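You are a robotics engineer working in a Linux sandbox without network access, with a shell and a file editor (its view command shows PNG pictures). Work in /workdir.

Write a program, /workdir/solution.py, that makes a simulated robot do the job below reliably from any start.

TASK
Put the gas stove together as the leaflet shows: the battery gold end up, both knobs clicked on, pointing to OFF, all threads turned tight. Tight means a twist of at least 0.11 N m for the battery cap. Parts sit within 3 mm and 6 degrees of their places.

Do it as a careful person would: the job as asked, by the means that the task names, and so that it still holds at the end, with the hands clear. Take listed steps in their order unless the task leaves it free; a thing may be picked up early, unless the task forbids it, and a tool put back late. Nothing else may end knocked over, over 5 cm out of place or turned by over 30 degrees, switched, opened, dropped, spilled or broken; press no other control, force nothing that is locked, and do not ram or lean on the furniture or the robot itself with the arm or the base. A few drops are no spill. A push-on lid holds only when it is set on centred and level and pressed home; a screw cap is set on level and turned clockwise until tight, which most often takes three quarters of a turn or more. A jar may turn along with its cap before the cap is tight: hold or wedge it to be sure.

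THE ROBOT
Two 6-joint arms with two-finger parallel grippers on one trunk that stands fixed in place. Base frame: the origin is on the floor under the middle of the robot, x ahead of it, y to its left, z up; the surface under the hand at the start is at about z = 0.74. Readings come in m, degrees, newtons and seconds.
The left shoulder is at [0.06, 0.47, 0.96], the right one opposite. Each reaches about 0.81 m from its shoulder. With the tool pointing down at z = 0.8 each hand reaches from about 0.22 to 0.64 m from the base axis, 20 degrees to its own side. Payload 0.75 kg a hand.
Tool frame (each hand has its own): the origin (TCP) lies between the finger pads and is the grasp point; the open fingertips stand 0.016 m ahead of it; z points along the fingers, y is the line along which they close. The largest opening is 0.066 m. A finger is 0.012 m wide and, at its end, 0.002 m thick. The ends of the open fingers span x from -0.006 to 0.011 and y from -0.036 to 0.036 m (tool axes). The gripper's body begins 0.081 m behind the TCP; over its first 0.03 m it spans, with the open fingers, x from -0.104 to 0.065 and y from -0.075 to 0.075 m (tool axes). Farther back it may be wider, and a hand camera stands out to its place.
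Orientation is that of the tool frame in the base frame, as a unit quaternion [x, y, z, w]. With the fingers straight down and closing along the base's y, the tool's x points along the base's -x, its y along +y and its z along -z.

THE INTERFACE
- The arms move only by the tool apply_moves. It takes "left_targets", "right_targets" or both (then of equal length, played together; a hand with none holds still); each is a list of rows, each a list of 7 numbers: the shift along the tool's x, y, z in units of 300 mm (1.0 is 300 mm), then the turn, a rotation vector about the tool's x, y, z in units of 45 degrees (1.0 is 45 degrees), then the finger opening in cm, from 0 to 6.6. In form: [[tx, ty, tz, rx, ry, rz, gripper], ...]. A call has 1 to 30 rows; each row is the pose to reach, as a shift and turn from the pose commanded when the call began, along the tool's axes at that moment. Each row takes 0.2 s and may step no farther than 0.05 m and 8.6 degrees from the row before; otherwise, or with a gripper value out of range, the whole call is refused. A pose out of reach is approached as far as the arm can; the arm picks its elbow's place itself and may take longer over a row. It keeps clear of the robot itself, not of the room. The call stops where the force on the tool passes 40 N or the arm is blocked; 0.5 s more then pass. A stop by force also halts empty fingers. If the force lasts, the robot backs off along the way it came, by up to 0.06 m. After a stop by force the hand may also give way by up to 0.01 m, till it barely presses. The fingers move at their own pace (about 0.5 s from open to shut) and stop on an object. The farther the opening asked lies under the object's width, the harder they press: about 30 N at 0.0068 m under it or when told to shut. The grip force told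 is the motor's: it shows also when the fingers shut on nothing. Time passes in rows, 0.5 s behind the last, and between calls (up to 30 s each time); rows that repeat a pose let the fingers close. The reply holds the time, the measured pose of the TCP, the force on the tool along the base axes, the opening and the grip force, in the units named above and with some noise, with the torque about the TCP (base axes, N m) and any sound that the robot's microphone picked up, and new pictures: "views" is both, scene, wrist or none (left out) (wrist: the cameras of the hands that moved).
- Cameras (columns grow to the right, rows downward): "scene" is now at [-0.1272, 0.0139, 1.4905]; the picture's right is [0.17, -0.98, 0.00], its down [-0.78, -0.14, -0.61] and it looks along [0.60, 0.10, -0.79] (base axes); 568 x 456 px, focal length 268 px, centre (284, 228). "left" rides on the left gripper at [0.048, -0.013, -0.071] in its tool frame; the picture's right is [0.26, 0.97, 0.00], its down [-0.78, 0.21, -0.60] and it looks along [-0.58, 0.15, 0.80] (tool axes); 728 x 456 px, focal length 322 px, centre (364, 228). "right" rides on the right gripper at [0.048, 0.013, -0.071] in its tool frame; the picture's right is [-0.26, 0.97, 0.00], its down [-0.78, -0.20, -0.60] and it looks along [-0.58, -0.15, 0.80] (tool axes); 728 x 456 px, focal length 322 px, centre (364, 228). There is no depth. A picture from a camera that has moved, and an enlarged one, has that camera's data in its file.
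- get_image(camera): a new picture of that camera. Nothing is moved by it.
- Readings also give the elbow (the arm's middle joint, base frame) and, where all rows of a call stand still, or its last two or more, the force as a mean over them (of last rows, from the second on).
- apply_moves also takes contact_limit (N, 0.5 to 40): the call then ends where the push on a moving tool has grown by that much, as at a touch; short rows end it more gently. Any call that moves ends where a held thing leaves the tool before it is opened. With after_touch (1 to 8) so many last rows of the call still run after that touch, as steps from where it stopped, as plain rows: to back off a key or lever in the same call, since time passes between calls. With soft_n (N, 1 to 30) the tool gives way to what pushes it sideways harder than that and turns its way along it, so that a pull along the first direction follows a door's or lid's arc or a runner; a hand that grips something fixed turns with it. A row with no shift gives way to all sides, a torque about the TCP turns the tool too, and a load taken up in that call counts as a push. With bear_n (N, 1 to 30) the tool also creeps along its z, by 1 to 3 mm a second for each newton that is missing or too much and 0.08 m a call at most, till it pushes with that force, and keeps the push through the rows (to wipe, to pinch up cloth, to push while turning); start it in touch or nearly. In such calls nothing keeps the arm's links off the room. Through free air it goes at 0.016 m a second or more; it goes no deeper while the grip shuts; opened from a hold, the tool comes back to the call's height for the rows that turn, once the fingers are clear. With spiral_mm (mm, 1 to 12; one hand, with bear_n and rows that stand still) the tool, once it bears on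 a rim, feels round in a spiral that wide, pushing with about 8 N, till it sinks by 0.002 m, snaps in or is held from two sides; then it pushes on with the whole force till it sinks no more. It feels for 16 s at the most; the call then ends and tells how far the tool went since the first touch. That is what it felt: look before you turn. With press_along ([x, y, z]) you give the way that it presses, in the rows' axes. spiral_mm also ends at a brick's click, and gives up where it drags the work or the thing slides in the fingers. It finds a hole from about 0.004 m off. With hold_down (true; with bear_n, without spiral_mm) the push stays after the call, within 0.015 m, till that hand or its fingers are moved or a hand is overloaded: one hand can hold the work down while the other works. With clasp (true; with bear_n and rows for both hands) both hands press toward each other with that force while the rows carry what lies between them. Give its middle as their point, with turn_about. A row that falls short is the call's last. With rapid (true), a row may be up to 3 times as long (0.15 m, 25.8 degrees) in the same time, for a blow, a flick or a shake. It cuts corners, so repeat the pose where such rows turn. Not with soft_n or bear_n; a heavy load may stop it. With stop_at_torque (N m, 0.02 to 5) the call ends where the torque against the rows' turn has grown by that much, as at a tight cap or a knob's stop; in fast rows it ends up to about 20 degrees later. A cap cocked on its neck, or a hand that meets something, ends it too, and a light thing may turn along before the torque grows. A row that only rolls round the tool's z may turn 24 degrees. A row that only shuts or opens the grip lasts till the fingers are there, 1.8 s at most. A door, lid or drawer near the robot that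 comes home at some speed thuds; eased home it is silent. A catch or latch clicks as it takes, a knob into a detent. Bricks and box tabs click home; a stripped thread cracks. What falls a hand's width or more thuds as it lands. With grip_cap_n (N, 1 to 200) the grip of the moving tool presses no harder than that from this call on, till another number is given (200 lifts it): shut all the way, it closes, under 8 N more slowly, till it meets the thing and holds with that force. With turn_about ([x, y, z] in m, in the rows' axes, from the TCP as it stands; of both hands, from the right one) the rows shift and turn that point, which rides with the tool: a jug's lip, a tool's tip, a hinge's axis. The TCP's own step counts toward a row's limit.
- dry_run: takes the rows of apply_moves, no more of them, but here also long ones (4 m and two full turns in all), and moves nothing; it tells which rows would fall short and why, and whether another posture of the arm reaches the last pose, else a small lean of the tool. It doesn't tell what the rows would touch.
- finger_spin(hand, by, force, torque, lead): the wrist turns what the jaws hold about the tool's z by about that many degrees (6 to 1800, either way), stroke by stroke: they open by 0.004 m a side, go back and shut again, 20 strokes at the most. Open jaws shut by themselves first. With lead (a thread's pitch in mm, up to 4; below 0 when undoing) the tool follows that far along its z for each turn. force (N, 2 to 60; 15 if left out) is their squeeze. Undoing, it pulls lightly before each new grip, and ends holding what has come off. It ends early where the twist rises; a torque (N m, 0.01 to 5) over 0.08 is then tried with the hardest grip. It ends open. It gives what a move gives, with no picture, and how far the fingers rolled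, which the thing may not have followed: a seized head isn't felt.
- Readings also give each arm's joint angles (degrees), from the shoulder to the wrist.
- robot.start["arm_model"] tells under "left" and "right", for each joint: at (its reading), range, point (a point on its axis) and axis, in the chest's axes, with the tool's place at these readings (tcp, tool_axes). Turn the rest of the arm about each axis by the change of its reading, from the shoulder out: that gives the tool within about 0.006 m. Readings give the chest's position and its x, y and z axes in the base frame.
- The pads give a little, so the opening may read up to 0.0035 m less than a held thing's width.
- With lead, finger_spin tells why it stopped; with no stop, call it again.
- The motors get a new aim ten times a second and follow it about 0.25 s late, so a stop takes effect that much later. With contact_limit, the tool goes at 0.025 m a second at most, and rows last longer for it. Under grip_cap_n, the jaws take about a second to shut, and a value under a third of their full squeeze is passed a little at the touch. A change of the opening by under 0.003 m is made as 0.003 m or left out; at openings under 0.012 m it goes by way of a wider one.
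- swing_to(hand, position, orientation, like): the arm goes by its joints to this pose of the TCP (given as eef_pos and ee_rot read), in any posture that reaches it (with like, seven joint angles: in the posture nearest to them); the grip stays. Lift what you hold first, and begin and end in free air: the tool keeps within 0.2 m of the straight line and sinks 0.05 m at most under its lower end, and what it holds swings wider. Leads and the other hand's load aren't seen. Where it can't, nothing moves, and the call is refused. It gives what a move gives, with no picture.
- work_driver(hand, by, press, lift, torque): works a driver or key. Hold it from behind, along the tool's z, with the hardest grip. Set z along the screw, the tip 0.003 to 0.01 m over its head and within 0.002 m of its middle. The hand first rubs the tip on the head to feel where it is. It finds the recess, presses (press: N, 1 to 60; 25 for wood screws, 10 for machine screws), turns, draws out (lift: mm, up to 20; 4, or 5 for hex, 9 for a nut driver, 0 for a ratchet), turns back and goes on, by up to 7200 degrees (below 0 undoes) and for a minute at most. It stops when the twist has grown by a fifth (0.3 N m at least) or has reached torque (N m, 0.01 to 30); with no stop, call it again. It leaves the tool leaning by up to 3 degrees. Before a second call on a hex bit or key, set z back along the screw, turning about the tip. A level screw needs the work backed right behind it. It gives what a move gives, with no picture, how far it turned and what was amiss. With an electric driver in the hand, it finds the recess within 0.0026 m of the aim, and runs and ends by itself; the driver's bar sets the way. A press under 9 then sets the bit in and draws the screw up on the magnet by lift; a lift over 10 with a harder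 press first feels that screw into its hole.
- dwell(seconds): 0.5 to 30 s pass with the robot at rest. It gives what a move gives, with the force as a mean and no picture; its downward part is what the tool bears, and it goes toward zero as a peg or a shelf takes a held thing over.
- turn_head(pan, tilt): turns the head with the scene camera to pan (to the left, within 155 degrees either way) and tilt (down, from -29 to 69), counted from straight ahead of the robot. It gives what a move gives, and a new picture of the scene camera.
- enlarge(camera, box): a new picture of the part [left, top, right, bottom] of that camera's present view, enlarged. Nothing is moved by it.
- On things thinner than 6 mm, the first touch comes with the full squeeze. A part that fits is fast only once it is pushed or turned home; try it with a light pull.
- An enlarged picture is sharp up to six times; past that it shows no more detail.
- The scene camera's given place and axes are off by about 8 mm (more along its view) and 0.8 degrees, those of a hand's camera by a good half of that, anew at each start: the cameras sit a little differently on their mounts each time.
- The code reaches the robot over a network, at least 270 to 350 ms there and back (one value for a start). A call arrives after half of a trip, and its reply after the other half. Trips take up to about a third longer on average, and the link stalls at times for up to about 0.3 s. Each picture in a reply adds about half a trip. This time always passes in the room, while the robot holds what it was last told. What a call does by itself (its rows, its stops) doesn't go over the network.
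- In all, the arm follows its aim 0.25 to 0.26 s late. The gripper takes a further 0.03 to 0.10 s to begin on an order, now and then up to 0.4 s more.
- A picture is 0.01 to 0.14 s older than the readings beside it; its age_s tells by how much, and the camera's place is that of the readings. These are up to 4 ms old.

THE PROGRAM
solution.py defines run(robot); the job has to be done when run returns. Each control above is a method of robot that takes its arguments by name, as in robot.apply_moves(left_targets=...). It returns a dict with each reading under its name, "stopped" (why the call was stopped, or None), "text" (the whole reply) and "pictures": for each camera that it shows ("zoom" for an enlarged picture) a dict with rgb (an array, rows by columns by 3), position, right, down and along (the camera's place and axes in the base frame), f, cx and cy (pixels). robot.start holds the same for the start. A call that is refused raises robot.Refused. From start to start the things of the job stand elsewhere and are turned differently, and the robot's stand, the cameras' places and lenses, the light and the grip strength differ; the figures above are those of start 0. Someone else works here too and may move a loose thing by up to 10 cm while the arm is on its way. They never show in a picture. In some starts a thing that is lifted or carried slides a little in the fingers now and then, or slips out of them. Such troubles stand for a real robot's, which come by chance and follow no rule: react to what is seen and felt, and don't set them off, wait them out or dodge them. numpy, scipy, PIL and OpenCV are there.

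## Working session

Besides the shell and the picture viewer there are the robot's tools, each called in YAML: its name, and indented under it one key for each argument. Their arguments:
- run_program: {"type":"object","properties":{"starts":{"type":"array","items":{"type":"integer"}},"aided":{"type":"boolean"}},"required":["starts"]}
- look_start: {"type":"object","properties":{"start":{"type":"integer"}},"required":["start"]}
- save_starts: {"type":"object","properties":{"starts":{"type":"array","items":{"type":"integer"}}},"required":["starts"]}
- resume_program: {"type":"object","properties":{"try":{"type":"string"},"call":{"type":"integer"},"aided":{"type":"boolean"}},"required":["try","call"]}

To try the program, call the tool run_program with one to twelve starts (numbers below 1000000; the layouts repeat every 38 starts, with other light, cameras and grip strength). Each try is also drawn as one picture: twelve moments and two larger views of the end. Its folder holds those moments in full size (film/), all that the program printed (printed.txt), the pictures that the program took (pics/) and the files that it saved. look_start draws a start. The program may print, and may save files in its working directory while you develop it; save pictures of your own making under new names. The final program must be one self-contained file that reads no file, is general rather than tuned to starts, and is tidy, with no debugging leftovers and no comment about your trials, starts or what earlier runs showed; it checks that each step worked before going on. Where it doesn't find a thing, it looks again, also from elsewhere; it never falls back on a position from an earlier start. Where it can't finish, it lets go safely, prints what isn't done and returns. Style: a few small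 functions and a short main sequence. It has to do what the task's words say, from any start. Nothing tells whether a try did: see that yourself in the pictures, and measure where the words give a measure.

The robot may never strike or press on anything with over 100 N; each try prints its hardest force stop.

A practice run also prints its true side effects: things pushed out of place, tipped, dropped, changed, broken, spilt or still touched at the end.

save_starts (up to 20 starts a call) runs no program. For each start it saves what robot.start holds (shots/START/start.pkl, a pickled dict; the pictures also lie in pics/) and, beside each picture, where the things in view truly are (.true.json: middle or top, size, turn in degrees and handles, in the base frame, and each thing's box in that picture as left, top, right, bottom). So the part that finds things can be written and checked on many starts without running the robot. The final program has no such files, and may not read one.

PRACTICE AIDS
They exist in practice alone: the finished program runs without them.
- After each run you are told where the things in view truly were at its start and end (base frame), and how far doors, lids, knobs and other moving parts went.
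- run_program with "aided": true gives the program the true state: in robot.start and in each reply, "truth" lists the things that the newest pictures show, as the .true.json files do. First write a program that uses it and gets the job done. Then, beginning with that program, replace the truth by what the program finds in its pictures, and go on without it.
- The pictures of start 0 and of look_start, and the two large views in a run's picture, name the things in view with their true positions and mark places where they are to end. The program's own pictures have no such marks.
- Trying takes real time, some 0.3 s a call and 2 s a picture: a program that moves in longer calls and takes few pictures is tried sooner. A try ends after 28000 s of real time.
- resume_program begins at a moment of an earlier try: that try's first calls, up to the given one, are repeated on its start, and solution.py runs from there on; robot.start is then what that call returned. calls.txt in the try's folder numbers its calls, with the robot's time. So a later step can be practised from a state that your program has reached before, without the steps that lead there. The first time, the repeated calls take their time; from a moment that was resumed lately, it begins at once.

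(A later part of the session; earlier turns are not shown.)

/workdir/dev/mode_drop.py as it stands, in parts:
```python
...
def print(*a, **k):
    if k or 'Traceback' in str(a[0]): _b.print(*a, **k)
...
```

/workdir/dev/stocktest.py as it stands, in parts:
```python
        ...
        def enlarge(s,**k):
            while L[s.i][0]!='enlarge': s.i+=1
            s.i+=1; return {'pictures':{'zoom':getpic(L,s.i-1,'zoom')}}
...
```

View /workdir/runs/032_start221/film.png

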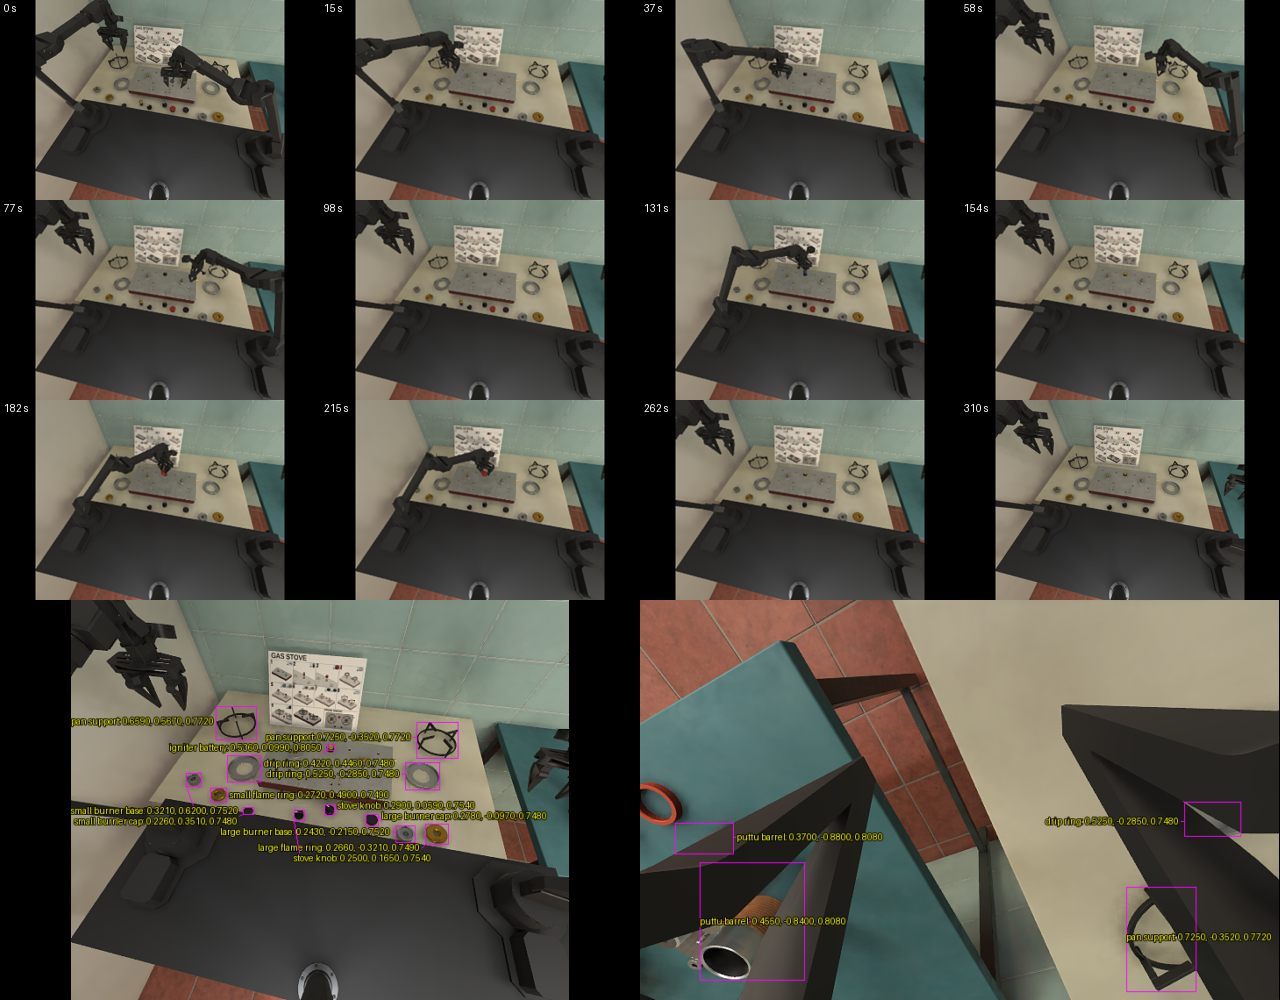

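```bash
cd /workdir && cat src/6_handling.py
```

```text
# ---------------------------------------------------------------- handling

def holding(arm, hold):
    return max(hold.width - 0.0055, 0.0005) < arm.width < hold.width + 0.003


def inspect(bench, part, plan):
    """The part's pose as the hand sees it from close by."""
    arm, shape = plan.arm, part.kind.shape
    arm.grip = OPEN
    bench.travel(arm, plan.source @ viewing(plan.grip, shape))
    view = arm.look()
    seen = match(view, part.kind, plan.source, 0.012, 0.0045, 0.1 if lean(plan.source) > 3 else 0.005)
    note("  inspect", part.name, seen.share, (seen.pose - plan.source)[:3, 3] * 1e3, "turn", np.degrees(untwist(inv(plan.source) @ seen.pose)[3:]))
    show(view, shape, seen.pose)
    if seen.share < 0.5 or abs(heading(inv(plan.source) @ seen.pose)) > 15:
        raise Trouble("it is no longer as it was seen")
    flipped = overturned(view, part.kind, seen.pose)
    note("  flipped", flipped.share, seen.evidence, flipped.evidence)
    return steadied((flipped if flipped.share > 0.6 and flipped.evidence > seen.evidence + 2 else seen).pose)


def pick(part, plan):
    """Closes the fingers on the part and notes how it lies in them."""
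    arm, hold, depth = plan.arm, plan.hold, depth_of(plan.grip, part.kind.shape)

    def short(distance):
        return part.pose @ shift(*distance * outward(plan.grip)) @ plan.grip

    arm.grip, arm.snapped = hold.opening, False
    arm.move(short(depth + 0.012), step=0.015)
    arm.settle(short(depth + 0.004), 0.0013)
    arm.settle(short(0.004), 0.0015, 1)
    arm.settle(short(0), 0.0013, 2)
    if norm((arm.pose - short(0))[:3, 3]) > 0.0025:
        arm.settle(short(0), 0.002, 3)
    if norm((arm.pose - short(0))[:3, 3]) > 0.005:
        raise Trouble("something is in the fingers' way")
    arm.set_grip(hold.width - 0.009, grip_cap_n=200)
    note("  gripped", arm.width, (arm.pose - short(0))[:3, 3] * 1e3)
    if not holding(arm, hold):
        raise Trouble("the fingers did not close on it")
    held, middle = inv(arm.pose) @ part.pose, turn("z", hold.angle) @ shift(hold.along, hold.across)
    arm.held = shift(y=(inv(plan.grip) @ middle - held @ middle)[1, 3]) @ held


def sight_held(arm, view, shape):
    """Corrects the part's pose in the fingers by the picture; tells how well the part is seen there."""
    expected, span = arm.pose @ arm.held, np.arange(-0.009, 0.0091, 0.0015)
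    slack = [0.002, 0.002, 0.002, 0.04, 0.04, 0.03 * (shape in (KNOB, SUPPORT))]
    pose, share = refine(view, shape.outline, [expected], np.zeros((1, 3)), slack)
    if share < 0.8:
        tips = arm.pose @ shift(0.004, 0, 0.012)
        poses = [tips @ turn("y", pitch) @ turn("x", bank) @ inv(tips) @ expected
                 for pitch in (0, -5, 5, -10, 10, -16, 16) for bank in (0, -3, 3, -8, 8)]
        other, better = refine(view, shape.outline, poses, grid(span, [0], span) @ arm.pose[:3, :3].T, slack)
        deeper = norm((other - view.pose)[:3, 3]) - norm((pose - view.pose)[:3, 3])     # depth is easily mistaken
        pose, share = (other, better) if better > share + 0.12 + 35 * abs(deeper) else (pose, share)
    note("  held", share, (inv(expected) @ pose)[:3, 3] * 1e3, np.degrees(untwist(inv(expected) @ pose)[3:]))
    show(view, shape, pose)
    if share > 0.35:
        arm.held = inv(arm.pose) @ pose
    return share


def sight_seat(bench, view, seat, onto=None):
    """The seat's pose as this view has it, from the holes and rims of the hob and from what the part goes onto."""
    marks = moved(inv(seat) @ bench.stove, STOVE_EDGES)
    if not onto:
        return fit(view, lambda eye: marks, seat, [0.0007, 0.0007, 0.0004, 0.001, 0.001, 0.002], (6, 4, 2, 2))[0]
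    foot, span = (0, 0, HOB + onto[1] - seat[2, 3]), np.arange(-0.0045, 0.0046, 0.0015)
    marks = marks[view.shows(carry(seat, marks[:, :3]))]
    pose, share = refine(view, lambda eye: np.vstack([marks, placed(onto[0], foot, eye)]), [seat],
                         grid(span, span, (-0.003, -0.0015, 0, 0.0015, 0.003)), [0.002, 0.002, 0.001] + [0.005] * 3)
    note("  onto", share, (pose - seat)[:3, 3] * 1e3)
    return shift(*(pose - seat)[:3, 3]) @ seat if share > 0.35 and apart(pose, seat) < 0.0055 else sight_seat(bench, view, seat)


def present(bench, part, arm, target, depth):
    """Brings the held part over the target and looks how it lies in the fingers; gives the view past it."""
    bench.travel(arm, shift(z=depth + 0.012) @ target @ inv(arm.held), part)
    view = arm.look()
    sight_held(arm, view, part.kind.shape)
    if not part.kind.shape.wide:
        view.hide(carry(arm.pose @ arm.held, part.kind.shape.edges[:, :3]))
    return view


def feel_in(arm, goal, enough):
    """Lowers the part to the goal; while it stands on a rim, circles and then pecks round. Tells whether it got there."""
    def height():
        return arm.pose[2, 3] - goal[2, 3]

    arm.move(shift(z=-0.002) @ goal, step=0.002)
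    note("  down", (arm.pose - goal)[:3, 3] * 1e3, arm.force)
    for radius in (0.002, 0.003, 0.0045):
        if height() > enough:
            arm.move(*[shift(*point) @ goal for point in circle(0, 0, max(height() - 0.004, -0.002), radius, 10)[:, :3]])
            arm.move(shift(z=-0.002) @ goal, step=0.002)
            note("  wiggle", radius, (arm.pose - goal)[:3, 3] * 1e3, arm.force)
    for x, y in circle(0, 0, 0, 0.0023, 6)[[0, 3, 1, 4, 2, 5], :2]:
        if height() > enough:
            arm.settle(shift(x, y, height() + 0.003) @ goal, 0.001, 2)
            arm.move(shift(x, y, -0.002) @ goal, step=0.002)
            note("  wiggle peck", (arm.pose - goal)[:3, 3] * 1e3, arm.force)
    return height() < enough


def insert(bench, part, plan):
    """Puts the held part into its seat, and in the middle of its play if it is stacked; gives the tool's pose there."""
    arm, kind = plan.arm, part.kind
    depth, target = kind.entry - kind.rest, shift(z=kind.rest - kind.seat) @ plan.target
    for _ in range(2):
        view = present(bench, part, arm, target, depth)
        goal = sight_seat(bench, view, target, kind.onto) @ inv(arm.held)
        note("  seat", (goal @ arm.held - target)[:3, 3] * 1e3)
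        arm.settle(shift(z=depth + 0.006) @ goal, 0.0012, 2)
        arm.settle(shift(z=depth + 0.003) @ goal, 0.0008, 4)
        levels = [depth - 0.008, 0] if depth > 0.0105 else [0]
        if all(feel_in(arm, shift(z=level) @ goal, min(depth / 2, 0.004)) for level in levels) or kind.shape.wide:
            if kind.shape in FLAMES + CAPS:
                goal = sight_seat(bench, view, target) @ inv(arm.held)
                arm.settle(shift(z=arm.pose[2, 3] + 0.001 - goal[2, 3]) @ goal, 0.0006, 3)
                note("  centred", (arm.pose - goal)[:3, 3] * 1e3, arm.force)
            return goal
    raise Trouble("it does not go in")


def put_down(bench, part, plan, pose):
    arm = plan.arm
    goal = sight_seat(bench, present(bench, part, arm, pose, 0.004), pose) @ inv(arm.held)
    arm.settle(shift(z=0.006) @ goal, 0.0015, 2)
    arm.move(shift(z=-0.002) @ goal, step=0.002)
    note("  put", (arm.pose - goal)[:3, 3] * 1e3, arm.force)
    part.pose = pose
    let_go(part, plan)


def let_go(part, plan):
    arm, shape = plan.arm, part.kind.shape
    arm.move(arm.pose)
    grip, arm.held = inv(arm.held), None
    arm.set_grip(plan.hold.opening)
    frame = arm.pose @ inv(grip)
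    arm.move(frame @ shift(*(depth_of(grip, shape) + 0.005) * outward(grip)) @ grip, step=0.008)
    arm.grip = OPEN
    arm.move(frame @ viewing(grip, shape))


def click_on(arm, goal):
    """Presses the knob on, harder and harder and giving way sideways, until it is heard to snap."""
    for depth in np.arange(0.005, 0.05, 0.003):
        if arm.snapped or norm(arm.force) > 35:
            break
        goal = shift(*0.0001 * arm.force[:2]) @ goal
        arm.move(shift(z=-depth) @ goal, step=0.003)
        note("  press", (arm.pose - goal)[:3, 3] * 1e3, arm.force, heard(arm.reply))
    return arm.snapped


def tighten(plan, goal):
    """Screws the battery cap down stroke by stroke, until the twist has risen well over what tight needs."""
    arm, grip, cap = plan.arm, inv(plan.arm.held), goal @ plan.arm.held
    middle, centre = bearing(arm.side, cap[:3, 3]), shift(*cap[:3, 3])
    half = max(a for a in range(15, 61, 5)
               if a == 15 or all(strain(arm.side, centre @ turn("z", middle + b) @ grip) < np.inf for b in (a, -a)))
    start, turned_by, twists = middle + wrap(heading(cap) - middle), 0, [0]

    def at(angle, press=0.0):
        height = max(centre[2, 3] - HOB - PITCH * turned_by / 360, 0)
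        return shift(*centre[:2, 3], HOB + height - press) @ turn("z", angle) @ grip

    while turned_by < 1500:
        arm.set_grip(0, grip_cap_n=28)
        if not holding(arm, plan.hold):
            raise Trouble("it is no longer between the fingers")
        stroke = np.arange(start, middle - half, -4.0)[1:]
        for angles in np.array_split(stroke, 1 + len(stroke) // 10) if len(stroke) else []:
            arm.move(*[at(angle, 0.002) for angle in angles])
            turned_by += 4 * len(angles)
            note("  stroke", turned_by, ((arm.pose @ inv(grip))[:3, 3] - [*centre[:2, 3], HOB]) * 1e3, arm.force, arm.torque, arm.width, heard(arm.reply))
            twists.append(arm.torque)
            if min(twists[-2:]) > TIGHT or twists[-1] > 1.6 * TIGHT:
                return True
        arm.move(arm.pose)
        arm.set_grip(plan.hold.opening)
        start, grip = middle + half, plan.grip
        arm.move(*[at(angle) for angle in np.linspace(middle - half, start, 9)])
        arm.settle(at(start), 0.0015, 2)
    return False


def sits(bench, name, seat):
    """Whether the head camera sees a part of this name level and the right way up in the seat."""
    kind, view = KINDS[name], bench.head_view(seat[:3, 3])
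    seat = sight_seat(bench, view, seat)
    seen = match(view, kind, seat, 0.009, tilt=0.1, floor=kind.sunk)
    flipped = overturned(view, kind, seat)
    note("  sits", name, seen.share, (seen.pose - seat)[:3, 3] * 1e3, "lean", lean(seen.pose), "turn", wrap(heading(seen.pose) - heading(seat)), seen.evidence, flipped.evidence)
    show(view, kind.shape, seen.pose, kind.sunk)
    head_check(bench, kind, seat)
    return (seen.share > 0.6 and seen.evidence > max(flipped.evidence * (kind.shape is not LID), 5) and apart(seen.pose, seat) < 0.0027
            and np.radians(lean(seen.pose)) * kind.shape.radius < 0.0016 and abs(wrap(heading(seen.pose) - heading(seat))) < 6)


def at_seat(part, seat):
    aligned = part.kind.shape is not KNOB or abs(wrap(heading(part.pose) - heading(seat))) < 5
    return apart(part.pose, seat) < 0.005 and lean(part.pose) < 10 and aligned


def in_place(bench, part, seat):
    """Whether the part is fitted as it lies, mishap or not."""
    shape = part.kind.shape
    return at_seat(part, seat) and (part.fast or shape not in (LID, KNOB)) and (shape is KNOB or sits(bench, part.name, seat))


def next_carry(bench, part, seat):
    """What to carry next, and how: the part or, if no hand can get at it, a neighbour, elsewhere on the table."""
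    plan = bench.route(part, seat)
    if plan:
        return part, plan
    for other in sorted(bench.parts, key=lambda other: apart(other.pose, part.pose)):
        if other is not part and not other.fitted and apart(other.pose, part.pose) < 0.07 + other.kind.shape.radius:
            spots = [halt for halt in bench.halts(other) if halt[2, 3] < TABLE + 0.001 and apart(halt, part.pose) > 0.12]
            for spot in sorted(spots, key=lambda spot: apart(spot, other.pose))[:4]:
                plan = bench.route(other, spot)
                if plan and plan.direct:
                    return other, plan._replace(direct=False)
    raise Trouble("no hand can get at it")


def advance(bench, part, plan):
    """Carries the part once: into its seat, or to a spot from which it can be got there."""
    arm, shape = plan.arm, part.kind.shape
    bench.failures.append((part.name, arm, plan.hold, plan.tilt))
    part.pose = inspect(bench, part, plan)
    if lean(inv(plan.source) @ part.pose) > 90:         # it lies the other way up, which needs a new plan
        return
    pick(part, plan)
    try:
        if not plan.direct:
            put_down(bench, part, plan, plan.target)
        elif shape in (LID, KNOB) and at_seat(part, plan.target):
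            goal, arm.snapped = arm.pose, part.fast
        else:
            part.fast = False
            goal = insert(bench, part, plan)
    except Trouble:
        if arm.held is not None and holding(arm, plan.hold):
            put_down(bench, part, plan, part.pose)
        raise
    if plan.direct:
        part.pose = plan.target
        part.fast = tighten(plan, goal) if shape is LID else shape is not KNOB or click_on(arm, goal)
        let_go(part, plan)
        part.fitted = part.fast and sits(bench, part.name, plan.target)
        if not part.fitted:
            raise Trouble("it does not sit right" if part.fast else "it is not fast")
    bench.failures.pop()


def retreat(arm):
    """Opens the fingers and lifts the hand clear."""
    for _ in range(3):
        try:
            arm.held = None
            arm.set_grip(min(arm.width + 0.014, OPEN))
            return arm.move(shift(z=np.clip(0.93 - arm.pose[2, 3], 0, 0.05)) @ arm.pose, step=0.01)
        except Trouble:
            continue


def fit_part(bench, name, place):
    """Does one step of the leaflet, with a new look and a new try after each mishap."""
    before, part, mishap = bench.overlook(), None, False
    for _ in range(14):
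        try:
            if mishap and part in bench.parts:
                bench.trace(part, place, before)
            seat, mishap = bench.seat(name, place), False
            part = bench.find(name, seat)
            if not part:
                break
            if in_place(bench, part, seat):
                part.pose, part.fitted = seat, True
            else:
                part, plan = next_carry(bench, part, seat)
                advance(bench, part, plan)
            if part.fitted:
                return
        except Trouble as trouble:
            mishap = True
            print(f"{name}: {trouble}")
            note("TROUBLE", name, trouble)
            for arm in bench.arms:
                retreat(arm)
    raise Trouble(f"the {name} could not be {'fitted' if part else 'found'}")


def run(robot):
    bench, steps = Bench(robot), list(STEPS)
    try:
        bench.find_stove()
        while steps:
            fit_part(bench, *steps[0])
            steps.pop(0)
        print("The stove is put together.")
    except Trouble as trouble:
        for arm in bench.arms:
            retreat(arm)
        print(f"Stopped, as {trouble}. Not done:", ", ".join(name for name, _ in steps))
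```

```bash
cd /workdir && ls runs/032_start221 runs/032_start221/pics runs/032_start221/film && sed -n 88,140p runs/032_start221/calls.txt && cat dev/pv.py && cat dev/rp.py | head -60
```

```text
runs/032_start221:
calls.txt
film
film.png
pics
printed.txt
solution.py

runs/032_start221/film:
00_0s.png
01_15s.png
02_37s.png
03_58s.png
04_77s.png
05_98s.png
06_131s.png
07_154s.png
08_182s.png
09_215s.png
10_262s.png
11_310s.png

runs/032_start221/pics:
000_left.json
000_left.png
000_right.json
000_right.png
000_scene.json
000_scene.png
006_scene.json
006_scene.png
007_zoom.json
007_zoom.png
008_zoom.json
008_zoom.png
009_zoom.json
009_zoom.png
010_zoom.json
010_zoom.png
011_zoom.json
011_zoom.png
012_zoom.json
012_zoom.png
015_left.json
015_left.png
016_left.json
016_left.png
018_left.json
018_left.png
021_left.json
021_left.png
023_left.json
023_left.png
026_left.json
026_left.png
028_left.json
028_left.png
031_left.json
031_left.png
033_left.json
033_left.png
036_left.json
036_left.png
038_left.json
038_left.png
042_right.json
042_right.png
043_right.json
043_right.png
046_right.json
046_right.png
048_right.json
048_right.png
051_right.json
051_right.png
054_right.json
054_right.png
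056_right.json
056_right.png
059_right.json
059_right.png
061_right.json
061_right.png
064_right.json
064_right.png
066_right.json
066_right.png
069_zoom.json
069_zoom.png
070_zoom.json
070_zoom.png
071_zoom.json
071_zoom.png
072_zoom.json
072_zoom.png
073_zoom.json
073_zoom.png
074_zoom.json
074_zoom.png
075_zoom.json
075_zoom.png
076_zoom.json
076_zoom.png
077_zoom.json
077_zoom.png
078_zoom.json
078_zoom.png
079_zoom.json
079_zoom.png
081_zoom.json
081_zoom.png
084_left.json
084_left.png
095_left.json
095_left.png
109_zoom.json
109_zoom.png
110_zoom.json
110_zoom.png
111_zoom.json
111_zoom.png
113_zoom.json
113_zoom.png
114_zoom.json
114_zoom.png
115_zoom.json
115_zoom.png
116_zoom.json
116_zoom.png
119_left.json
119_left.png
129_left.json
129_left.png
168_zoom.json
168_zoom.png
169_zoom.json
169_zoom.png
170_zoom.json
170_zoom.png
171_zoom.json
171_zoom.png
172_zoom.json
172_zoom.png
173_zoom.json
173_zoom.png
175_left.json
175_left.png
178_zoom.json
178_zoom.png
179_zoom.json
179_zoom.png
180_zoom.json
180_zoom.png
181_zoom.json
181_zoom.png
182_zoom.json
182_zoom.png
183_zoom.json
183_zoom.png
185_left.json
185_left.png
189_right.json
189_right.png
192_left.json
192_left.png
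195_right.json
195_right.png
199_left.json
199_left.png
202_right.json
202_right.png
88 147.1 s apply_moves
89 152.6 s apply_moves
90 152.9 s enlarge
91 153.5 s enlarge
92 154.0 s enlarge
93 154.5 s enlarge
94 155.0 s enlarge
95 155.5 s enlarge
96 156.0 s enlarge
97 162.2 s apply_moves
98 162.5 s get_image
99 164.1 s apply_moves
100 165.3 s apply_moves
101 166.3 s apply_moves
102 167.6 s apply_moves
103 168.6 s apply_moves
104 169.7 s apply_moves
105 171.8 s apply_moves
106 176.1 s apply_moves
107 176.4 s get_image
108 178.7 s apply_moves
109 180.1 s apply_moves
110 181.6 s apply_moves
111 183.0 s apply_moves
112 184.4 s apply_moves
113 185.9 s apply_moves
114 189.3 s apply_moves
115 192.2 s apply_moves
116 194.8 s apply_moves
117 197.7 s apply_moves
118 200.3 s apply_moves
119 203.2 s apply_moves
120 205.8 s apply_moves
121 207.2 s apply_moves
122 208.7 s apply_moves
123 209.7 s apply_moves
124 212.2 s apply_moves
125 215.1 s apply_moves
126 216.1 s apply_moves
127 217.1 s apply_moves
128 219.2 s apply_moves
129 221.4 s apply_moves
130 222.5 s apply_moves
131 224.9 s apply_moves
132 227.8 s apply_moves
133 228.8 s apply_moves
134 231.2 s apply_moves
135 233.7 s apply_moves
136 235.8 s apply_moves
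137 237.2 s apply_moves
138 238.2 s apply_moves
139 243.7 s apply_moves
140 244.1 s enlarge
import sys,glob,cv2,numpy as np
exec(open('/workdir/dev/util.py').read())
ims=[]
for c in sys.argv[2:]:
    f=glob.glob('/workdir/runs/%s/pics/%03d_*.png'%(sys.argv[1],int(c)))[0]; im=cv2.imread(f); im=(255*(im/255.)**.75).astype('u1')
    cv2.putText(im,c,(5,25),0,.9,(0,255,255),2); ims.append(im)
mosaic(ims,3 if len(ims)>4 else 2,scale=.65 if len(ims)>4 else .9,rgb=False)
# offline replay helpers
exec(open('/workdir/dev/util.py').read())
class Replay:
    class Refused(Exception): pass
    class End(Exception): pass
    def __init__(s,L): s.L=L; s.i=0; s.start=s._rep(0)
    def _rep(s,i):
        r=dict(s.L[i][2]); r['pictures']={k:getpic(s.L,i,k) for k in r['pictures']}; return r
    def __getattr__(s,name):
        def call(**kw):
            s.i+=1
            if s.i>=len(s.L): raise Replay.End()
            assert s.L[s.i][0]==name,(s.i,s.L[s.i][0],name)
            return s._rep(s.i)
        return call
def run_code(run):
    d=sorted(glob.glob('/workdir/runs/'+run))[-1]
    return open(d+'/solution.py').read().split('# ---- development wrapper')[0]
def last_reading(L,i):
    while 'left_eef_pos' not in L[i][2]: i-=1
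    return L[i][2]
def view_at(L,i,arms,scene=None):
    cam=L[i][1].get('camera')
    pic=getpic(L,i)
    if cam=='scene': return View(pic,scene.pose)
    a=arms[cam]; a.take(last_reading(L,i)); return a.look(pic)
def overlay(view,T,E,im=None,col=(0,255,0),scale=1):
    im=cv2.resize(view.rgb,None,fx=scale,fy=scale,interpolation=cv2.INTER_CUBIC) if im is None else im
    for u,v in view.pixel(carry(T,E[:,:3]))*scale:
        if 1<=u<im.shape[1]-1 and 1<=v<im.shape[0]-1: im[int(v-.5):int(v-.5)+2,int(u-.5):int(u-.5)+2]=col
    return im
def note(*a): pass
```

```bash
cd /workdir && cat src/4_arm.py src/5_bench.py
```

```text
# ---------------------------------------------------------------- arms

FRICTION = np.array([0.21, 0.7, 0.35, 0.12, 0.03, 0.25])     # degrees by which a moving joint trails its aim


class Arm:
    """One arm, driven in true poses: its joint offsets, sag and friction are made up for."""

    def __init__(self, robot, side):
        self.robot, self.side = robot, side
        self.offsets, self.mount_error, self.trail = np.zeros((3, 6))
        self.grip, self.droop, self.sightings, self.fingertips = OPEN, np.zeros(3), [], None
        self.held = None                # the pose of the part in the fingers, in the tool's frame
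        self.snapped = False
        self.adrift = True              # whether the pose last commanded is known only roughly
        self.take(robot.start)
        self.mount = inv(self.read) @ camera_pose(robot.start["pictures"][side])
        self.anchor()

    def take(self, reply):
        self.reply = reply
        self.read = shift(*reply[self.side + "_eef_pos"])
        self.read[:3, :3] = Rotation.from_quat(reply[self.side + "_ee_rot"]).as_matrix()
        self.joints = inverse(self.side, self.read)
        self.width = reply[self.side + "_width"]
        self.force = np.array(reply[self.side + "_wrist_force"])
        self.torque = reply[self.side + "_wrist_torque"][2]
        self.snapped |= "snap" in reply["text"].partition("heard:")[2]

    @property
    def pose(self):
        return forward(self.side, self.joints + self.offsets)

    def sag(self, q):
        reach = forward(self.side, q) @ [0, 0, -0.1, 1]
        return np.array([0, 2.3 * norm(reach[:2] - shoulder(self.side)[:2]), 0.6, 0, 0.1, 0])

    def anchor(self):
        """An absolute command to stay, after which the arm's aim is known again."""
        self.aim, self.wanted = forward(self.side, self.joints - self.sag(self.joints)), self.joints
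        try:
            self.take(self.robot.swing_to(hand=self.side, position=self.aim[:3, 3].tolist(),
                                          orientation=Rotation.from_matrix(self.aim[:3, :3]).as_quat().tolist()))
            self.adrift = False
        except self.robot.Refused:
            self.adrift = True

    def send(self, aims, **options):
        """Plays the aims, 30 at a time."""
        for first in range(0, len(aims), 30):
            steps = [untwist(inv(self.aim) @ aim) for aim in aims[first:first + 30]]
            rows = [[*map(float, s[:3] / 0.3), *map(float, np.degrees(s[3:]) / 45), 100 * self.grip] for s in steps]
            self.take(self.robot.apply_moves(**{self.side + "_targets": rows}, **options))
            self.aim = aims[first:first + 30][-1]
            if self.reply["stopped"]:
                note("STOPPED", self.reply["stopped"])
                self.aim, self.wanted, self.adrift = self.read, self.joints, True
                raise Trouble(self.reply["stopped"])
            if "out of reach" in self.reply["text"]:
                note("OUT OF REACH", self.reply["text"][-200:])
                self.anchor()
                raise Trouble("a pose was out of reach")

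    def move(self, *goals, step=0.035, angle=7.0, rest=0, learn=0.0, **options):
        """Straight from goal to goal; the share learn of the miss at the end is made up for from then on."""
        aims, pose = [self.aim], shift(*self.droop) @ forward(self.side, self.wanted + self.offsets)
        for goal in goals:
            for pose in [eased(self.side, T) for T in between(pose, goal, step, angle)]:
                q = inverse(self.side, shift(*-self.droop) @ pose) - self.offsets
                self.trail, self.wanted = np.clip(self.trail + 4 * (q - self.wanted), -FRICTION, FRICTION), q
                aims += between(aims[-1], forward(self.side, q - self.sag(q) + self.trail), 0.048, 8.4)
        self.send(aims[1:] + aims[-1:] * rest, **options)
        self.droop = np.clip(self.droop + learn * (self.pose - pose)[:3, 3], -0.012, 0.012)

    def settle(self, goal, within=0.001, tries=4):
        """Goes to a goal close by and mends the miss."""
        for _ in range(tries):
            self.move(goal, step=0.008, angle=3, learn=0.6)
            if norm((self.pose - goal)[:3, 3] * [1, 1, 0.5]) < within:
                break
        note("  settle", _ + 1, (self.pose - goal)[:3, 3] * 1e3)

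    def set_grip(self, width, **options):
        self.grip = max(width, 0.0)
        self.send([self.aim] * 3, **options)

    def look(self, with_fingers=False):
        picture = self.robot.get_image(camera=self.side)["pictures"][self.side]
        view = View(picture, self.pose @ self.mount @ twist(self.mount_error))
        for side in () if with_fingers else (1, -1):
            knuckle = grid((-0.022, 0.027), side * (self.width / 2 + np.array([0, 0.038])), (-0.05, -0.037))
            for points in finger(self.width, side, (-0.0005, 0.055)), knuckle:
                view.hide(carry(self.pose, points))
        return view


def parked(side):
    return tool((0.30, 0.47 * SIDE[side], 1.13))


def sight_fingers(arm, view):
    """Measures where the camera sits from the open fingers in its picture."""
    edges = np.vstack([finger_edges(1), finger_edges(-1)])
    nominal = view.pose @ inv(arm.mount)
    fits = [fit(view, lambda eye: edges, nominal @ shift(*offset), [0.005] * 3 + [0.003] * 3, (20, 10, 5, 3, 2))
            for offset in grid((-0.005, 0, 0.005), (-0.003, 0.003), (-0.006, 0, 0.006))]
    pose, _, share = max(fits, key=lambda result: result[2])
    note("fingers", arm.side, share, untwist(inv(nominal) @ pose)[:3] * 1e3)
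    if share > 0.6:
        arm.fingertips = list(carry(inv(view.pose) @ pose, (0.004, 0, 0.016)))


def sight_stove(arm, stove):
    view = arm.look()
    pose, information, share, holes = locate_stove(view, stove, 0.055)
    note("  hob", holes, share, (pose - stove)[:3, 3] * 1e3)
    trusted = holes >= 3 or holes >= 1 and share > 0.45
    if trusted:
        about_tool = inv(pose) @ arm.pose
        play = [untwist(about_tool @ twist(v) @ inv(about_tool)) for v in np.diag([0.0005] * 3 + [0.0015] * 3)]
        whiten = inv(np.linalg.cholesky(inv(information) + np.transpose(play) @ play))
        arm.sightings.append((arm.joints, inv(view.pose) @ pose, whiten))
    return trusted


def calibrate(arms, stove):
    """Joint offsets, camera mounts and the stove's place that explain what the hands' cameras saw."""
    def unpack(x):
        for k, arm in enumerate(arms):
            arm.offsets, arm.mount_error = x[12 * k:12 * k + 6], x[12 * k + 6:12 * k + 12]
        return shift(x[-3], x[-2], HOB) @ turn("z", x[-1])

    def misfit(x):
        placed, out = unpack(x), [(x - mean) / spread]
        for arm in arms:
            mount = arm.mount @ twist(arm.mount_error)
            if arm.fingertips:
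                out.append((carry(mount, arm.fingertips) - (0.004, 0, 0.016)) / 0.0005)
            for q, seen, whiten in arm.sightings:
                out.append(whiten @ untwist(inv(forward(arm.side, q + arm.offsets) @ mount @ seen) @ placed))
        return np.concatenate(out)

    spread = np.r_[np.tile([1, 1, 1, 2, 2, 3] + [0.005] * 3 + [0.005] * 3, len(arms)), 0.02, 0.02, 1]
    mean = np.r_[np.zeros(12 * len(arms)), stove[:2, 3], heading(stove)]
    start = np.r_[np.concatenate([np.r_[arm.offsets, arm.mount_error] for arm in arms]), mean[-3:]]
    return unpack(least_squares(misfit, start, x_scale=spread, loss="soft_l1", max_nfev=15).x)


# ---------------------------------------------------------------- the bench

class Part:
    def __init__(self, name, pose):
        self.name, self.kind, self.pose = name, KINDS[name], pose
        self.fast = self.fitted = False     # fast: clicked on or screwed tight


def on_hob(T):
    return shift(T[0, 3], T[1, 3], HOB) @ turn("z", heading(T))


def gripping(hold, tilt):
    """The tool's pose in the frame of the part that it holds."""
    half, t = (hold.high - hold.low) / 2, np.radians(tilt)
    back = np.clip((half - 0.005 * abs(np.sin(t))) / abs(np.cos(t)), 0.001, 0.008)
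    return (turn("z", hold.angle) @ tool((hold.along, hold.across, hold.low + half), 0, tilt)
            @ turn("z", hold.bank) @ shift(-0.0039 + 0.076 * back, 0, back - 0.016))


def outward(grip):
    """The way in which the hand leaves a part, in the part's frame: along its axis unless it is held from the side."""
    return -grip[:3, 2] if abs(grip[2, 2]) < 0.4 else np.array([0, 0, -np.sign(grip[2, 2])])


def depth_of(grip, shape):
    """How far the fingers have to go that way to be clear of the part."""
    return (shape.edges[:, :3] @ outward(grip)).max() - (carry(grip, finger(0, 1, [0])) @ outward(grip)).min()


def viewing(grip, shape):
    """The pose from which the hand looks at a part before it takes it and after it has let go."""
    away = 0.02 + shape.radius / 4
    return shift(*away * outward(grip)) @ grip @ shift(z=-away)


Plan = namedtuple("Plan", "arm hold tilt grip source target direct")


class Bench:
    """The arms, the stove and the parts, as far as they are known."""

    def __init__(self, robot):
        self.robot, self.parts, self.failures = robot, [], []
        self.arms = [Arm(robot, side) for side in SIDE]
        self.overview = self.eye = None         # the head camera's first picture, and its pose as it is to the stove
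        self.stove = self.leaflet = None

    def find_stove(self):
        """Finds the stove and the leaflet with the head camera, and sets the arms and all cameras right by the stove."""
        for arm in self.arms:
            arm.move(parked(arm.side))
        for tilt in (None, 45, 60, 52):
            reply = self.robot.turn_head(pan=0, tilt=tilt) if tilt else self.robot.get_image(camera="scene")
            self.overview = reply["pictures"]["scene"]
            view = table_view(self.robot, self.overview, camera_pose(self.overview))
            seen, _, _, holes = locate_stove(view, shift(0.5, 0, HOB), 0.4)
            self.stove, eye = on_hob(seen), inv(seen) @ view.pose
            self.leaflet, share = locate_leaflet(View(self.overview, self.stove @ eye), self.stove)
            note("leaflet", share, self.leaflet[:3, 3] * 1e3, heading(self.leaflet))
            if holes >= 6 and share > 0.6:
                break
        if holes < 6:
            raise Trouble("the stove is not in sight")
        for arm, burners in zip(self.arms, (BURNERS, BURNERS[::-1])):
            self.survey(arm, carry(self.stove, np.pad(burners, ((0, 0), (0, 1)))))
        self.eye = self.stove @ eye

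    def survey(self, arm, burners):
        """Looks at the near and the far burner from several sides to learn how the arm and its camera are off."""
        for far, back, up, swing, tilt in ((0, 0.12, 0.17, 0, 0), (0, 0.10, 0.11, 50, 0), (0, 0.10, 0.11, -50, 0),
                                           (0, 0.11, 0.05, 0, 40), (0, 0.07, 0.20, 20, -15), (0, 0.10, 0.07, -25, 15),
                                           (0, 0.08, 0.08, 25, 5), (1, 0.16, 0.10, 0, 25), (1, 0.10, 0.06, 15, 42),
                                           (1, 0.12, 0.07, -25, 35)):
            burner = burners[far]
            azimuth = bearing(arm.side, burner) + swing
            arm.move(tool(burner + carry(turn("z", azimuth), (-back, 0, up)), azimuth, tilt), rest=1)
            if not arm.fingertips:
                sight_fingers(arm, arm.look(with_fingers=True))
                self.stove = calibrate(self.arms, self.stove)
            if sight_stove(arm, self.stove):
                self.stove = calibrate(self.arms, self.stove)
        arm.move(shift(z=0.1) @ arm.pose, parked(arm.side))
        note(arm.side, len(arm.sightings), arm.offsets, arm.mount_error[:3] * 1e3, np.degrees(arm.mount_error[3:]), self.stove[:3, 3] * 1e3)

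    def missing(self):
        names = [part.name for part in self.parts]
        return [name for name in KINDS if names.count(name) < sum(name == step for step, _ in STEPS)]

    def ground(self):
        """Spots on the hob and on the table round it, 3 mm apart."""
        x, y = grid(np.arange(-0.32, 0.48, 0.003), np.arange(-0.645, 0.65, 0.003)).T
        hob = (abs(x) < 0.135) & (abs(y) < 0.25)
        spots = carry(self.stove, np.c_[x, y, np.where(hob, 0, TABLE - HOB)])
        return spots[(hob | (self.leaflet_gap(spots) > 0.01)) & (spots[:, 0] > 0.19)]

    def take_stock(self, view, reach):
        """Adds the missing parts that the view shows upright on the table."""
        view.hide(grid((0.16, 0.182), (-0.6, 0.6), [0.83]))
        view.hide(carry(self.stove, grid((-0.135, 0.135), (-0.25, 0.25), (-0.06, 0))))
        view.hide(carry(self.stove @ self.leaflet, LEAFLET))
        spots = self.ground()
        spots = spots[(spots[:, 2] < HOB - 0.01) & view.shows(spots + [0, 0, 0.02]) & (norm(spots - view.pose[:3, 3], axis=1) < reach)]
        found = [(seen, name) for name in self.missing() for seen in search(view, KINDS[name], spots) if seen.share > 0.6]
        for seen, name in sorted(found, key=lambda entry: -entry[0].evidence):
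            if name in self.missing() and all(apart(seen.pose, part.pose) > 0.7 * (KINDS[name].shape.radius + part.kind.shape.radius)
                                              for part in self.parts):
                self.parts.append(Part(name, upright(seen.pose)))
                note("found", name, seen.share, seen.evidence, seen.pose[:3, 3] * 1e3)

    def seat(self, name, place):
        return self.stove @ shift(*place, KINDS[name].seat) @ turn("z", 45 * (KINDS[name].shape is SUPPORT))

    def head_view(self, point=None):
        """The head camera's enlarged picture of the point, or of the whole table, with both arms out of the way."""
        for arm in self.arms:
            self.park(arm)
        if point is None:
            return table_view(self.robot, self.overview, self.eye)
        u, v = View(self.overview, self.eye).pixel(point)
        return View(self.robot.enlarge(camera="scene", box=[u - 47, v - 38, u + 47, v + 38])["pictures"]["zoom"], self.eye)

    def overlook(self):
        """The picture of the whole table. If it shows that the stove has been pushed, the stove is followed."""
        view = self.head_view()
        stove, _, share = fit(view, lambda eye: STOVE_EDGES, self.stove, [0.005, 0.005, 0, 0, 0, 0.02], (10, 6, 3, 2, 2))
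        note("stove", share, (stove - self.stove)[:3, 3] * 1e3, heading(stove) - heading(self.stove))
        if share > 0.4 and norm(carry(stove - self.stove, HOLES), axis=1).max() > 0.0012:
            for part in self.parts:
                part.pose = stove @ inv(self.stove) @ part.pose if part.fitted else part.pose
            self.stove = on_hob(stove)
        return view

    def hand_view(self, point, shape):
        """The nearer hand's picture of a place, from as low as is safe."""
        arm = min(self.arms, key=lambda arm: norm(shoulder(arm.side) - point))
        azimuth = bearing(arm.side, point)
        for up in np.arange(0.04 + 1.3 * shape.radius + shape.height / 2, 0.3, 0.015):
            goal = eased(arm.side, tool(point + carry(turn("z", azimuth), (-0.2 * up, 0, up)), azimuth))
            if self.clearance(carry(goal, hand_points(OPEN))) > 0.035:
                break
        arm.grip = OPEN
        self.travel(arm, goal)
        return arm.look()

    def trace(self, part, place, before):
        """Seeks a part after a mishap, however it lies: where the table looks changed since before, and where it was."""
        head = self.overlook()
        kind, shape, ground, seat = part.kind, part.kind.shape, self.ground(), self.seat(part.name, place)
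        spots = np.vstack([ground + [0, 0, z] for z in np.arange(min(shape.radius - shape.height / 2, 0), 0.04, 0.012)])
        spots = spots[spots[:, 2] < HOB + 0.04 - shape.radius / 4][::1 + shape.wide]
        leads = [seen for near in head.changes(before, spots + [0, 0, shape.height / 2])
                 for seen in likeliest(kind, search(head, kind, spots[near], fallen=True), head)]
        note("leads", [(shape.bounds(s.pose)[0] * 1e3, round(lean(s.pose)), round(float(s.share), 2), round(s.evidence)) for s in leads])
        twins = [other.pose for other in self.parts if other is not part and other.kind.paint[0] == kind.paint[0]
                 and (other.name == part.name or not other.fitted)]
        found = list(leads)
        for pose in [seen.pose for seen in leads] + [part.pose]:
            middle = shape.bounds(pose)[0]
            view = self.hand_view(middle - [0, 0, shape.height / 2], shape)
            close = (search(view, kind, spots[norm(spots[:, :2] - middle[:2], axis=1) < 0.035], fallen=True)
                     + search(view, kind, ground[norm(ground[:, :2] - middle[:2], axis=1) < 0.035])
                     + [match(view, kind, pose, 0.006, 0.0075, 0.15)])
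            if apart(pose, seat) < 0.035:
                close.append(match(view, kind, seat, 0.006, 0.003, 0.1, kind.sunk, np.arange(24) * kind.period / 24))
            found += likeliest(kind, [seen for seen in close if all(apart(seen.pose, twin) > 0.015 for twin in twins)], view, head)
            note("trace", part.name, middle * 1e3, [(shape.bounds(s.pose)[0] * 1e3, round(lean(s.pose)), round(float(s.share), 2), round(s.evidence)) for s in found[len(leads):][-1:]])
            keep(view, part.name, spots[norm(spots[:, :2] - middle[:2], axis=1) < 0.035], seat)
        found = [seen for seen in found if seen.share > 0.55]
        if found:
            part.pose = steadied(max(found, key=evidence).pose)
            note("  at", shape.bounds(part.pose)[0] * 1e3, lean(part.pose))
        else:
            self.parts.remove(part)

    def find(self, name, seat):
        """The loose part of this name that lies best for the seat, if any; one that is missing is sought first."""
        if name in self.missing():
            self.take_stock(self.head_view(), 2.0)
        for angle, arm in itertools.product((-65, -30, 10), self.arms):
            if name in self.missing():
                azimuth = angle * SIDE[arm.side]
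                self.travel(arm, tool(carry(shift(*shoulder(arm.side)) @ turn("z", azimuth), (0.27, 0, 0.02)), azimuth, -12))
                self.take_stock(arm.look(), 0.5)
        side = np.sign(seat[1, 3] - self.stove[1, 3])
        return max((part for part in self.parts if part.name == name and not part.fitted), default=None,
                   key=lambda part: side * part.pose[1, 3] + (part.pose[2, 3] > TABLE + 0.02 or lean(part.pose) > 3))

    def leaflet_gap(self, points):
        x, y, z = np.moveaxis(carry(inv(self.stove @ self.leaflet), points), -1, 0)
        return np.maximum.reduce([0.49 * z - 0.87 * x, abs(y) - 0.21, z - 0.265]) - 0.005

    def clearance(self, points, *spared):
        """The least distance (over the last but one axis) of the points from all but the things at the spared places."""
        x, y, z = np.moveaxis(carry(inv(self.stove), points), -1, 0)
        gaps = [z + HOB - TABLE, np.maximum(points[..., 0] - 0.18, points[..., 2] - 0.83), 0.65 - y,
                np.maximum.reduce([abs(x) - 0.135, abs(y) - 0.25, z]), self.leaflet_gap(points)]
        fixtures = [(WELL, 0.017, 0.012), ((0.1, -0.26), 0.02, -0.02)]
        fixtures += [(place, 0.01, 0.02) for place in BURNERS] + [(place, 0.003, 0.013) for place in STEMS]
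        things = [(carry(self.stove, (*place, 0)), radius, HOB + height, False) for place, radius, height in fixtures]
        things += [(*part.kind.shape.bounds(part.pose), part.kind.shape is DRIP and lean(part.pose) < 3) for part in self.parts]
        for middle, radius, top, dish in things:
            if all(norm(middle[:2] - other[:2]) > 0.012 for other in spared):
                beside = np.hypot(points[..., 0] - middle[0], points[..., 1] - middle[1]) - radius
                gaps.append(np.maximum(abs(beside) - 0.003 if dish else beside, points[..., 2] - top))
        return np.minimum.reduce(gaps).min(-1)

    def stance(self, arm, part, grip, opening, pose, sweep):
        """The cost of the best way to hold the part at this pose, and the pose spun accordingly.

        With a sweep, the hand is in line with the arm and has room to turn that far to both sides.
        """
        shape, period = part.kind.shape, part.kind.period
        first = 0 if period or lean(pose) > 3 else bearing(arm.side, pose[:3, 3]) - facing(pose @ grip)
        frames = pose @ np.array([turn("z", first + angle) for angle in range(0, 1 if sweep else 360, period or 15)])
        tools = frames @ grip
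        frames = frames[(tools[:, 2, 2] < -0.48) & (norm(tools[:, :3, 3] - HAND * tools[:, :3, 2] - shoulder(arm.side), axis=1) < 0.596)]
        if not len(frames):
            return np.inf, pose
        grips = [turn("z", -sweep) @ grip, turn("z", sweep) @ grip, shift(*0.03 * outward(grip)) @ grip, viewing(grip, shape)]
        points = np.vstack([carry(T, hand_points(opening)) for T in grips[1 - bool(sweep):2] + grips[3:]])
        room = self.clearance(carry_all(frames, points), shape.bounds(pose)[0], shape.bounds(part.pose)[0])
        costs = [(roll(arm.side, T) / 120) ** 2 + ((180 - lean(T)) / 40) ** 2 for T in frames @ grip] + 300 * np.maximum(0.012 - room, 0)
        best = np.inf, pose
        for k in np.argsort(costs):
            if room[k] > 0.002 and costs[k] < best[0]:
                cost = costs[k] + max(strain(arm.side, frames[k] @ T) for T in grips)
                best = min(best, (cost, frames[k]), key=lambda entry: entry[0])
        return best

    def halts(self, part):
        """Poses on the hob and on the table in which the part can be put down on its way, or turned up if it has fallen."""
        shape, period = part.kind.shape, part.kind.period
        spots = [(x, y, 0) for x, y in grid((-0.09, -0.03), np.arange(-0.18, 0.19, 0.06))
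                 if x - shape.radius > -0.132 and abs(y) + shape.radius < 0.245]
        spots += [(x, y, TABLE - HOB) for x, y in grid([-0.205], np.arange(-0.24, 0.25, 0.06)) if shape.radius < 0.04]
        spots += [(x, y, TABLE - HOB) for x, y in grid((-0.12, 0), (-0.45, -0.37, 0.37, 0.45))]
        dishes = [other.pose for other in self.parts if other.kind.shape is DRIP and other is not part]
        spots = [self.stove @ shift(*spot) for spot in spots]
        spin = np.degrees(np.arctan2(part.pose[2, 1], -part.pose[2, 0])) * bool(period)
        ways = [shape.resting(azimuth, tip, spin * bool(tip)) for tip in (0, 90, 180) if tip < lean(part.pose) + 35
                for azimuth in range(0, 360 if tip == 90 else period or 1, 60 if period == 360 else 45)]
        return [spot @ way for spot in spots if all(apart(spot, dish) > 0.066 for dish in dishes) for way in ways
                if self.clearance(carry(shift(z=0.012) @ spot @ way, shape.edges[:, :3]), shape.bounds(part.pose)[0]) > 0.0115]

    def route(self, part, seat):
        """The first carry of the easiest way to the seat, if any: straight there, or by way of halts and new holds."""
        choices = [(arm, hold, tilt) for arm in self.arms for hold in part.kind.holds for tilt in hold.tilts]
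        extra = [hold.cost + 0.8 * (hold.across * SIDE[arm.side] > 0.01) + 1.5 * self.failures.count((part.name, arm, hold, tilt))
                 for arm, hold, tilt in choices]
        grips = [gripping(hold, tilt) for _, hold, tilt in choices]

        def stances(pose, sweep=0):
            return [self.stance(arm, part, grip, hold.opening, pose, sweep) for (arm, hold, _), grip in zip(choices, grips)]

        table = [stances(part.pose), stances(seat, 20 * (part.kind.shape is LID))]
        if part.kind.shape is KNOB:         # only a hold on its bar keeps it pointing to OFF
            table[1] = [(np.inf if hold.cost else cost, pose) for (cost, pose), (_, hold, _) in zip(table[1], choices)]
        if min(take[0] for take in table[0]) < np.inf and min(take[0] + put[0] + more for take, put, more in zip(*table, extra)) > 5:
            table += [stances(halt) for halt in self.halts(part)]
        costs = np.array([[cost for cost, _ in row] for row in table])
        places = np.array([row[0][1][:2, 3] for row in table])
        legs = np.array([(row + costs + extra).min(1) for row in costs]) + norm(places[:, None] - places, axis=2)
        onward = np.where(np.arange(len(table)) == 1, 0, np.inf)
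        for _ in range(4):
            onward[2:] = 3 + (legs + onward).min(1)[2:]
        stop = (legs[0] + onward).argmin()
        if legs[0, stop] + onward[stop] == np.inf:
            return None
        k = (costs[0] + costs[stop] + extra).argmin()
        note("plan", part.name, choices[k][0].side, "direct" if stop == 1 else "relay", round(legs[0, stop] + onward[stop], 1), choices[k][1][:3], choices[k][2], table[0][k][1][:3, 3] * 1e3, round(lean(table[0][k][1])), table[stop][k][1][:3, 3] * 1e3, round(lean(table[stop][k][1])))
        return Plan(*choices[k], grips[k], table[0][k][1], table[stop][k][1], stop == 1)

    def park(self, arm):
        if apart(arm.pose, parked(arm.side)) > 0.03 or arm.pose[2, 3] < 1.1:
            self.glide(arm, parked(arm.side))

    def travel(self, arm, goal, part=None):
        self.park(self.arms[self.arms[0] is arm])
        self.glide(arm, goal, part)

    def course(self, arm, goal):
        """Poses on the way to the goal: round the leaflet, and turning the way that the wrist allows."""
        corners = [arm.pose, goal]
        for k, end in enumerate([arm.pose, goal]):
            x, y, _ = carry(inv(self.stove), end[:3, 3])
            if x > 0.08 and abs(y) > 0.25 and apart(arm.pose, goal) > 0.15:
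                corners.insert(1 if k == 0 else -1, shift(0.05 - x) @ end)
        path = [arm.pose]
        for A, B in zip(corners, corners[1:]):
            swing = roll(arm.side, B) + bearing(arm.side, B[:3, 3]) - roll(arm.side, A) - bearing(arm.side, A[:3, 3])
            unswung = shift(*B[:3, 3]) @ turn("z", -swing) @ shift(*-B[:3, 3]) @ B
            steps = between(A, unswung, min(0.025, max(apart(A, B), 0.001) * 10 / max(abs(swing), 1)), 7)
            path += [shift(*T[:3, 3]) @ turn("z", swing * (k + 1) / len(steps)) @ shift(*-T[:3, 3]) @ T
                     for k, T in enumerate(steps)]
        return path

    def glide(self, arm, goal, part=None):
        """Up, across and down to the goal. A part is carried low over what lies under it, so that it cannot fall far."""
        path, points, spared = self.course(arm, goal), hand_points(OPEN), []
        floor = np.array([T[2, 3] for T in path])
        if part:
            edges = part.kind.shape.edges
            points = np.vstack([hand_points(arm.width), carry(arm.held, edges[::1 + len(edges) // 120, :3])])
            spared, floor = [part.kind.shape.bounds(part.pose)[0]], np.r_[floor[0] + 0.02, np.full(len(path) - 2, floor.min()), floor[-1]]
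        rises = np.arange(0, 0.25, 0.005)
        cloud = carry_all([eased(arm.side, shift(z=z - T[2, 3]) @ T) for T, z in zip(path, floor)], points)
        room = np.array([self.clearance(cloud + [0, 0, rise + 0.004 * bool(part)], *spared) for rise in rises])
        aloft = self.clearance(cloud + np.maximum(HOB + 0.09 - cloud[..., 2:].min(1, keepdims=True), 0) * [0, 0, 1], *spared)
        tight = room < np.minimum(0.018, aloft - 0.002)
        heights = floor + ((rises + 0.005)[:, None] * tight).max(0)
        if part:
            heights = grey_closing(maximum_filter1d(heights, 3, mode="nearest"), 4, mode="nearest")
        else:
            heights = np.maximum(floor, min(max(heights[tight.any(0)], default=0), 1.0))
        arm.droop = np.zeros(3)
        arm.move(*[shift(z=z - T[2, 3]) @ T for T, z in zip(path, heights)], goal)
        if arm.adrift:
            arm.anchor()
```

```bash
cd /workdir && python dev/pv.py 032_start221 119 129 175 185 && cat > solution.py <<'EOF'
def run(robot):
    s = robot.start
    print(s["text"][:1500])
    for cam in ("left", "scene"):
        r = robot.get_image(camera=cam)
        for t in r.get("truth", []):
            if "battery" in str(t.get("name")) or "gas stove" == t.get("name"):
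                print(cam, t)
    robot.enlarge(camera="scene", box=[210, 110, 310, 190])
EOF
```

```text
(no output)
```

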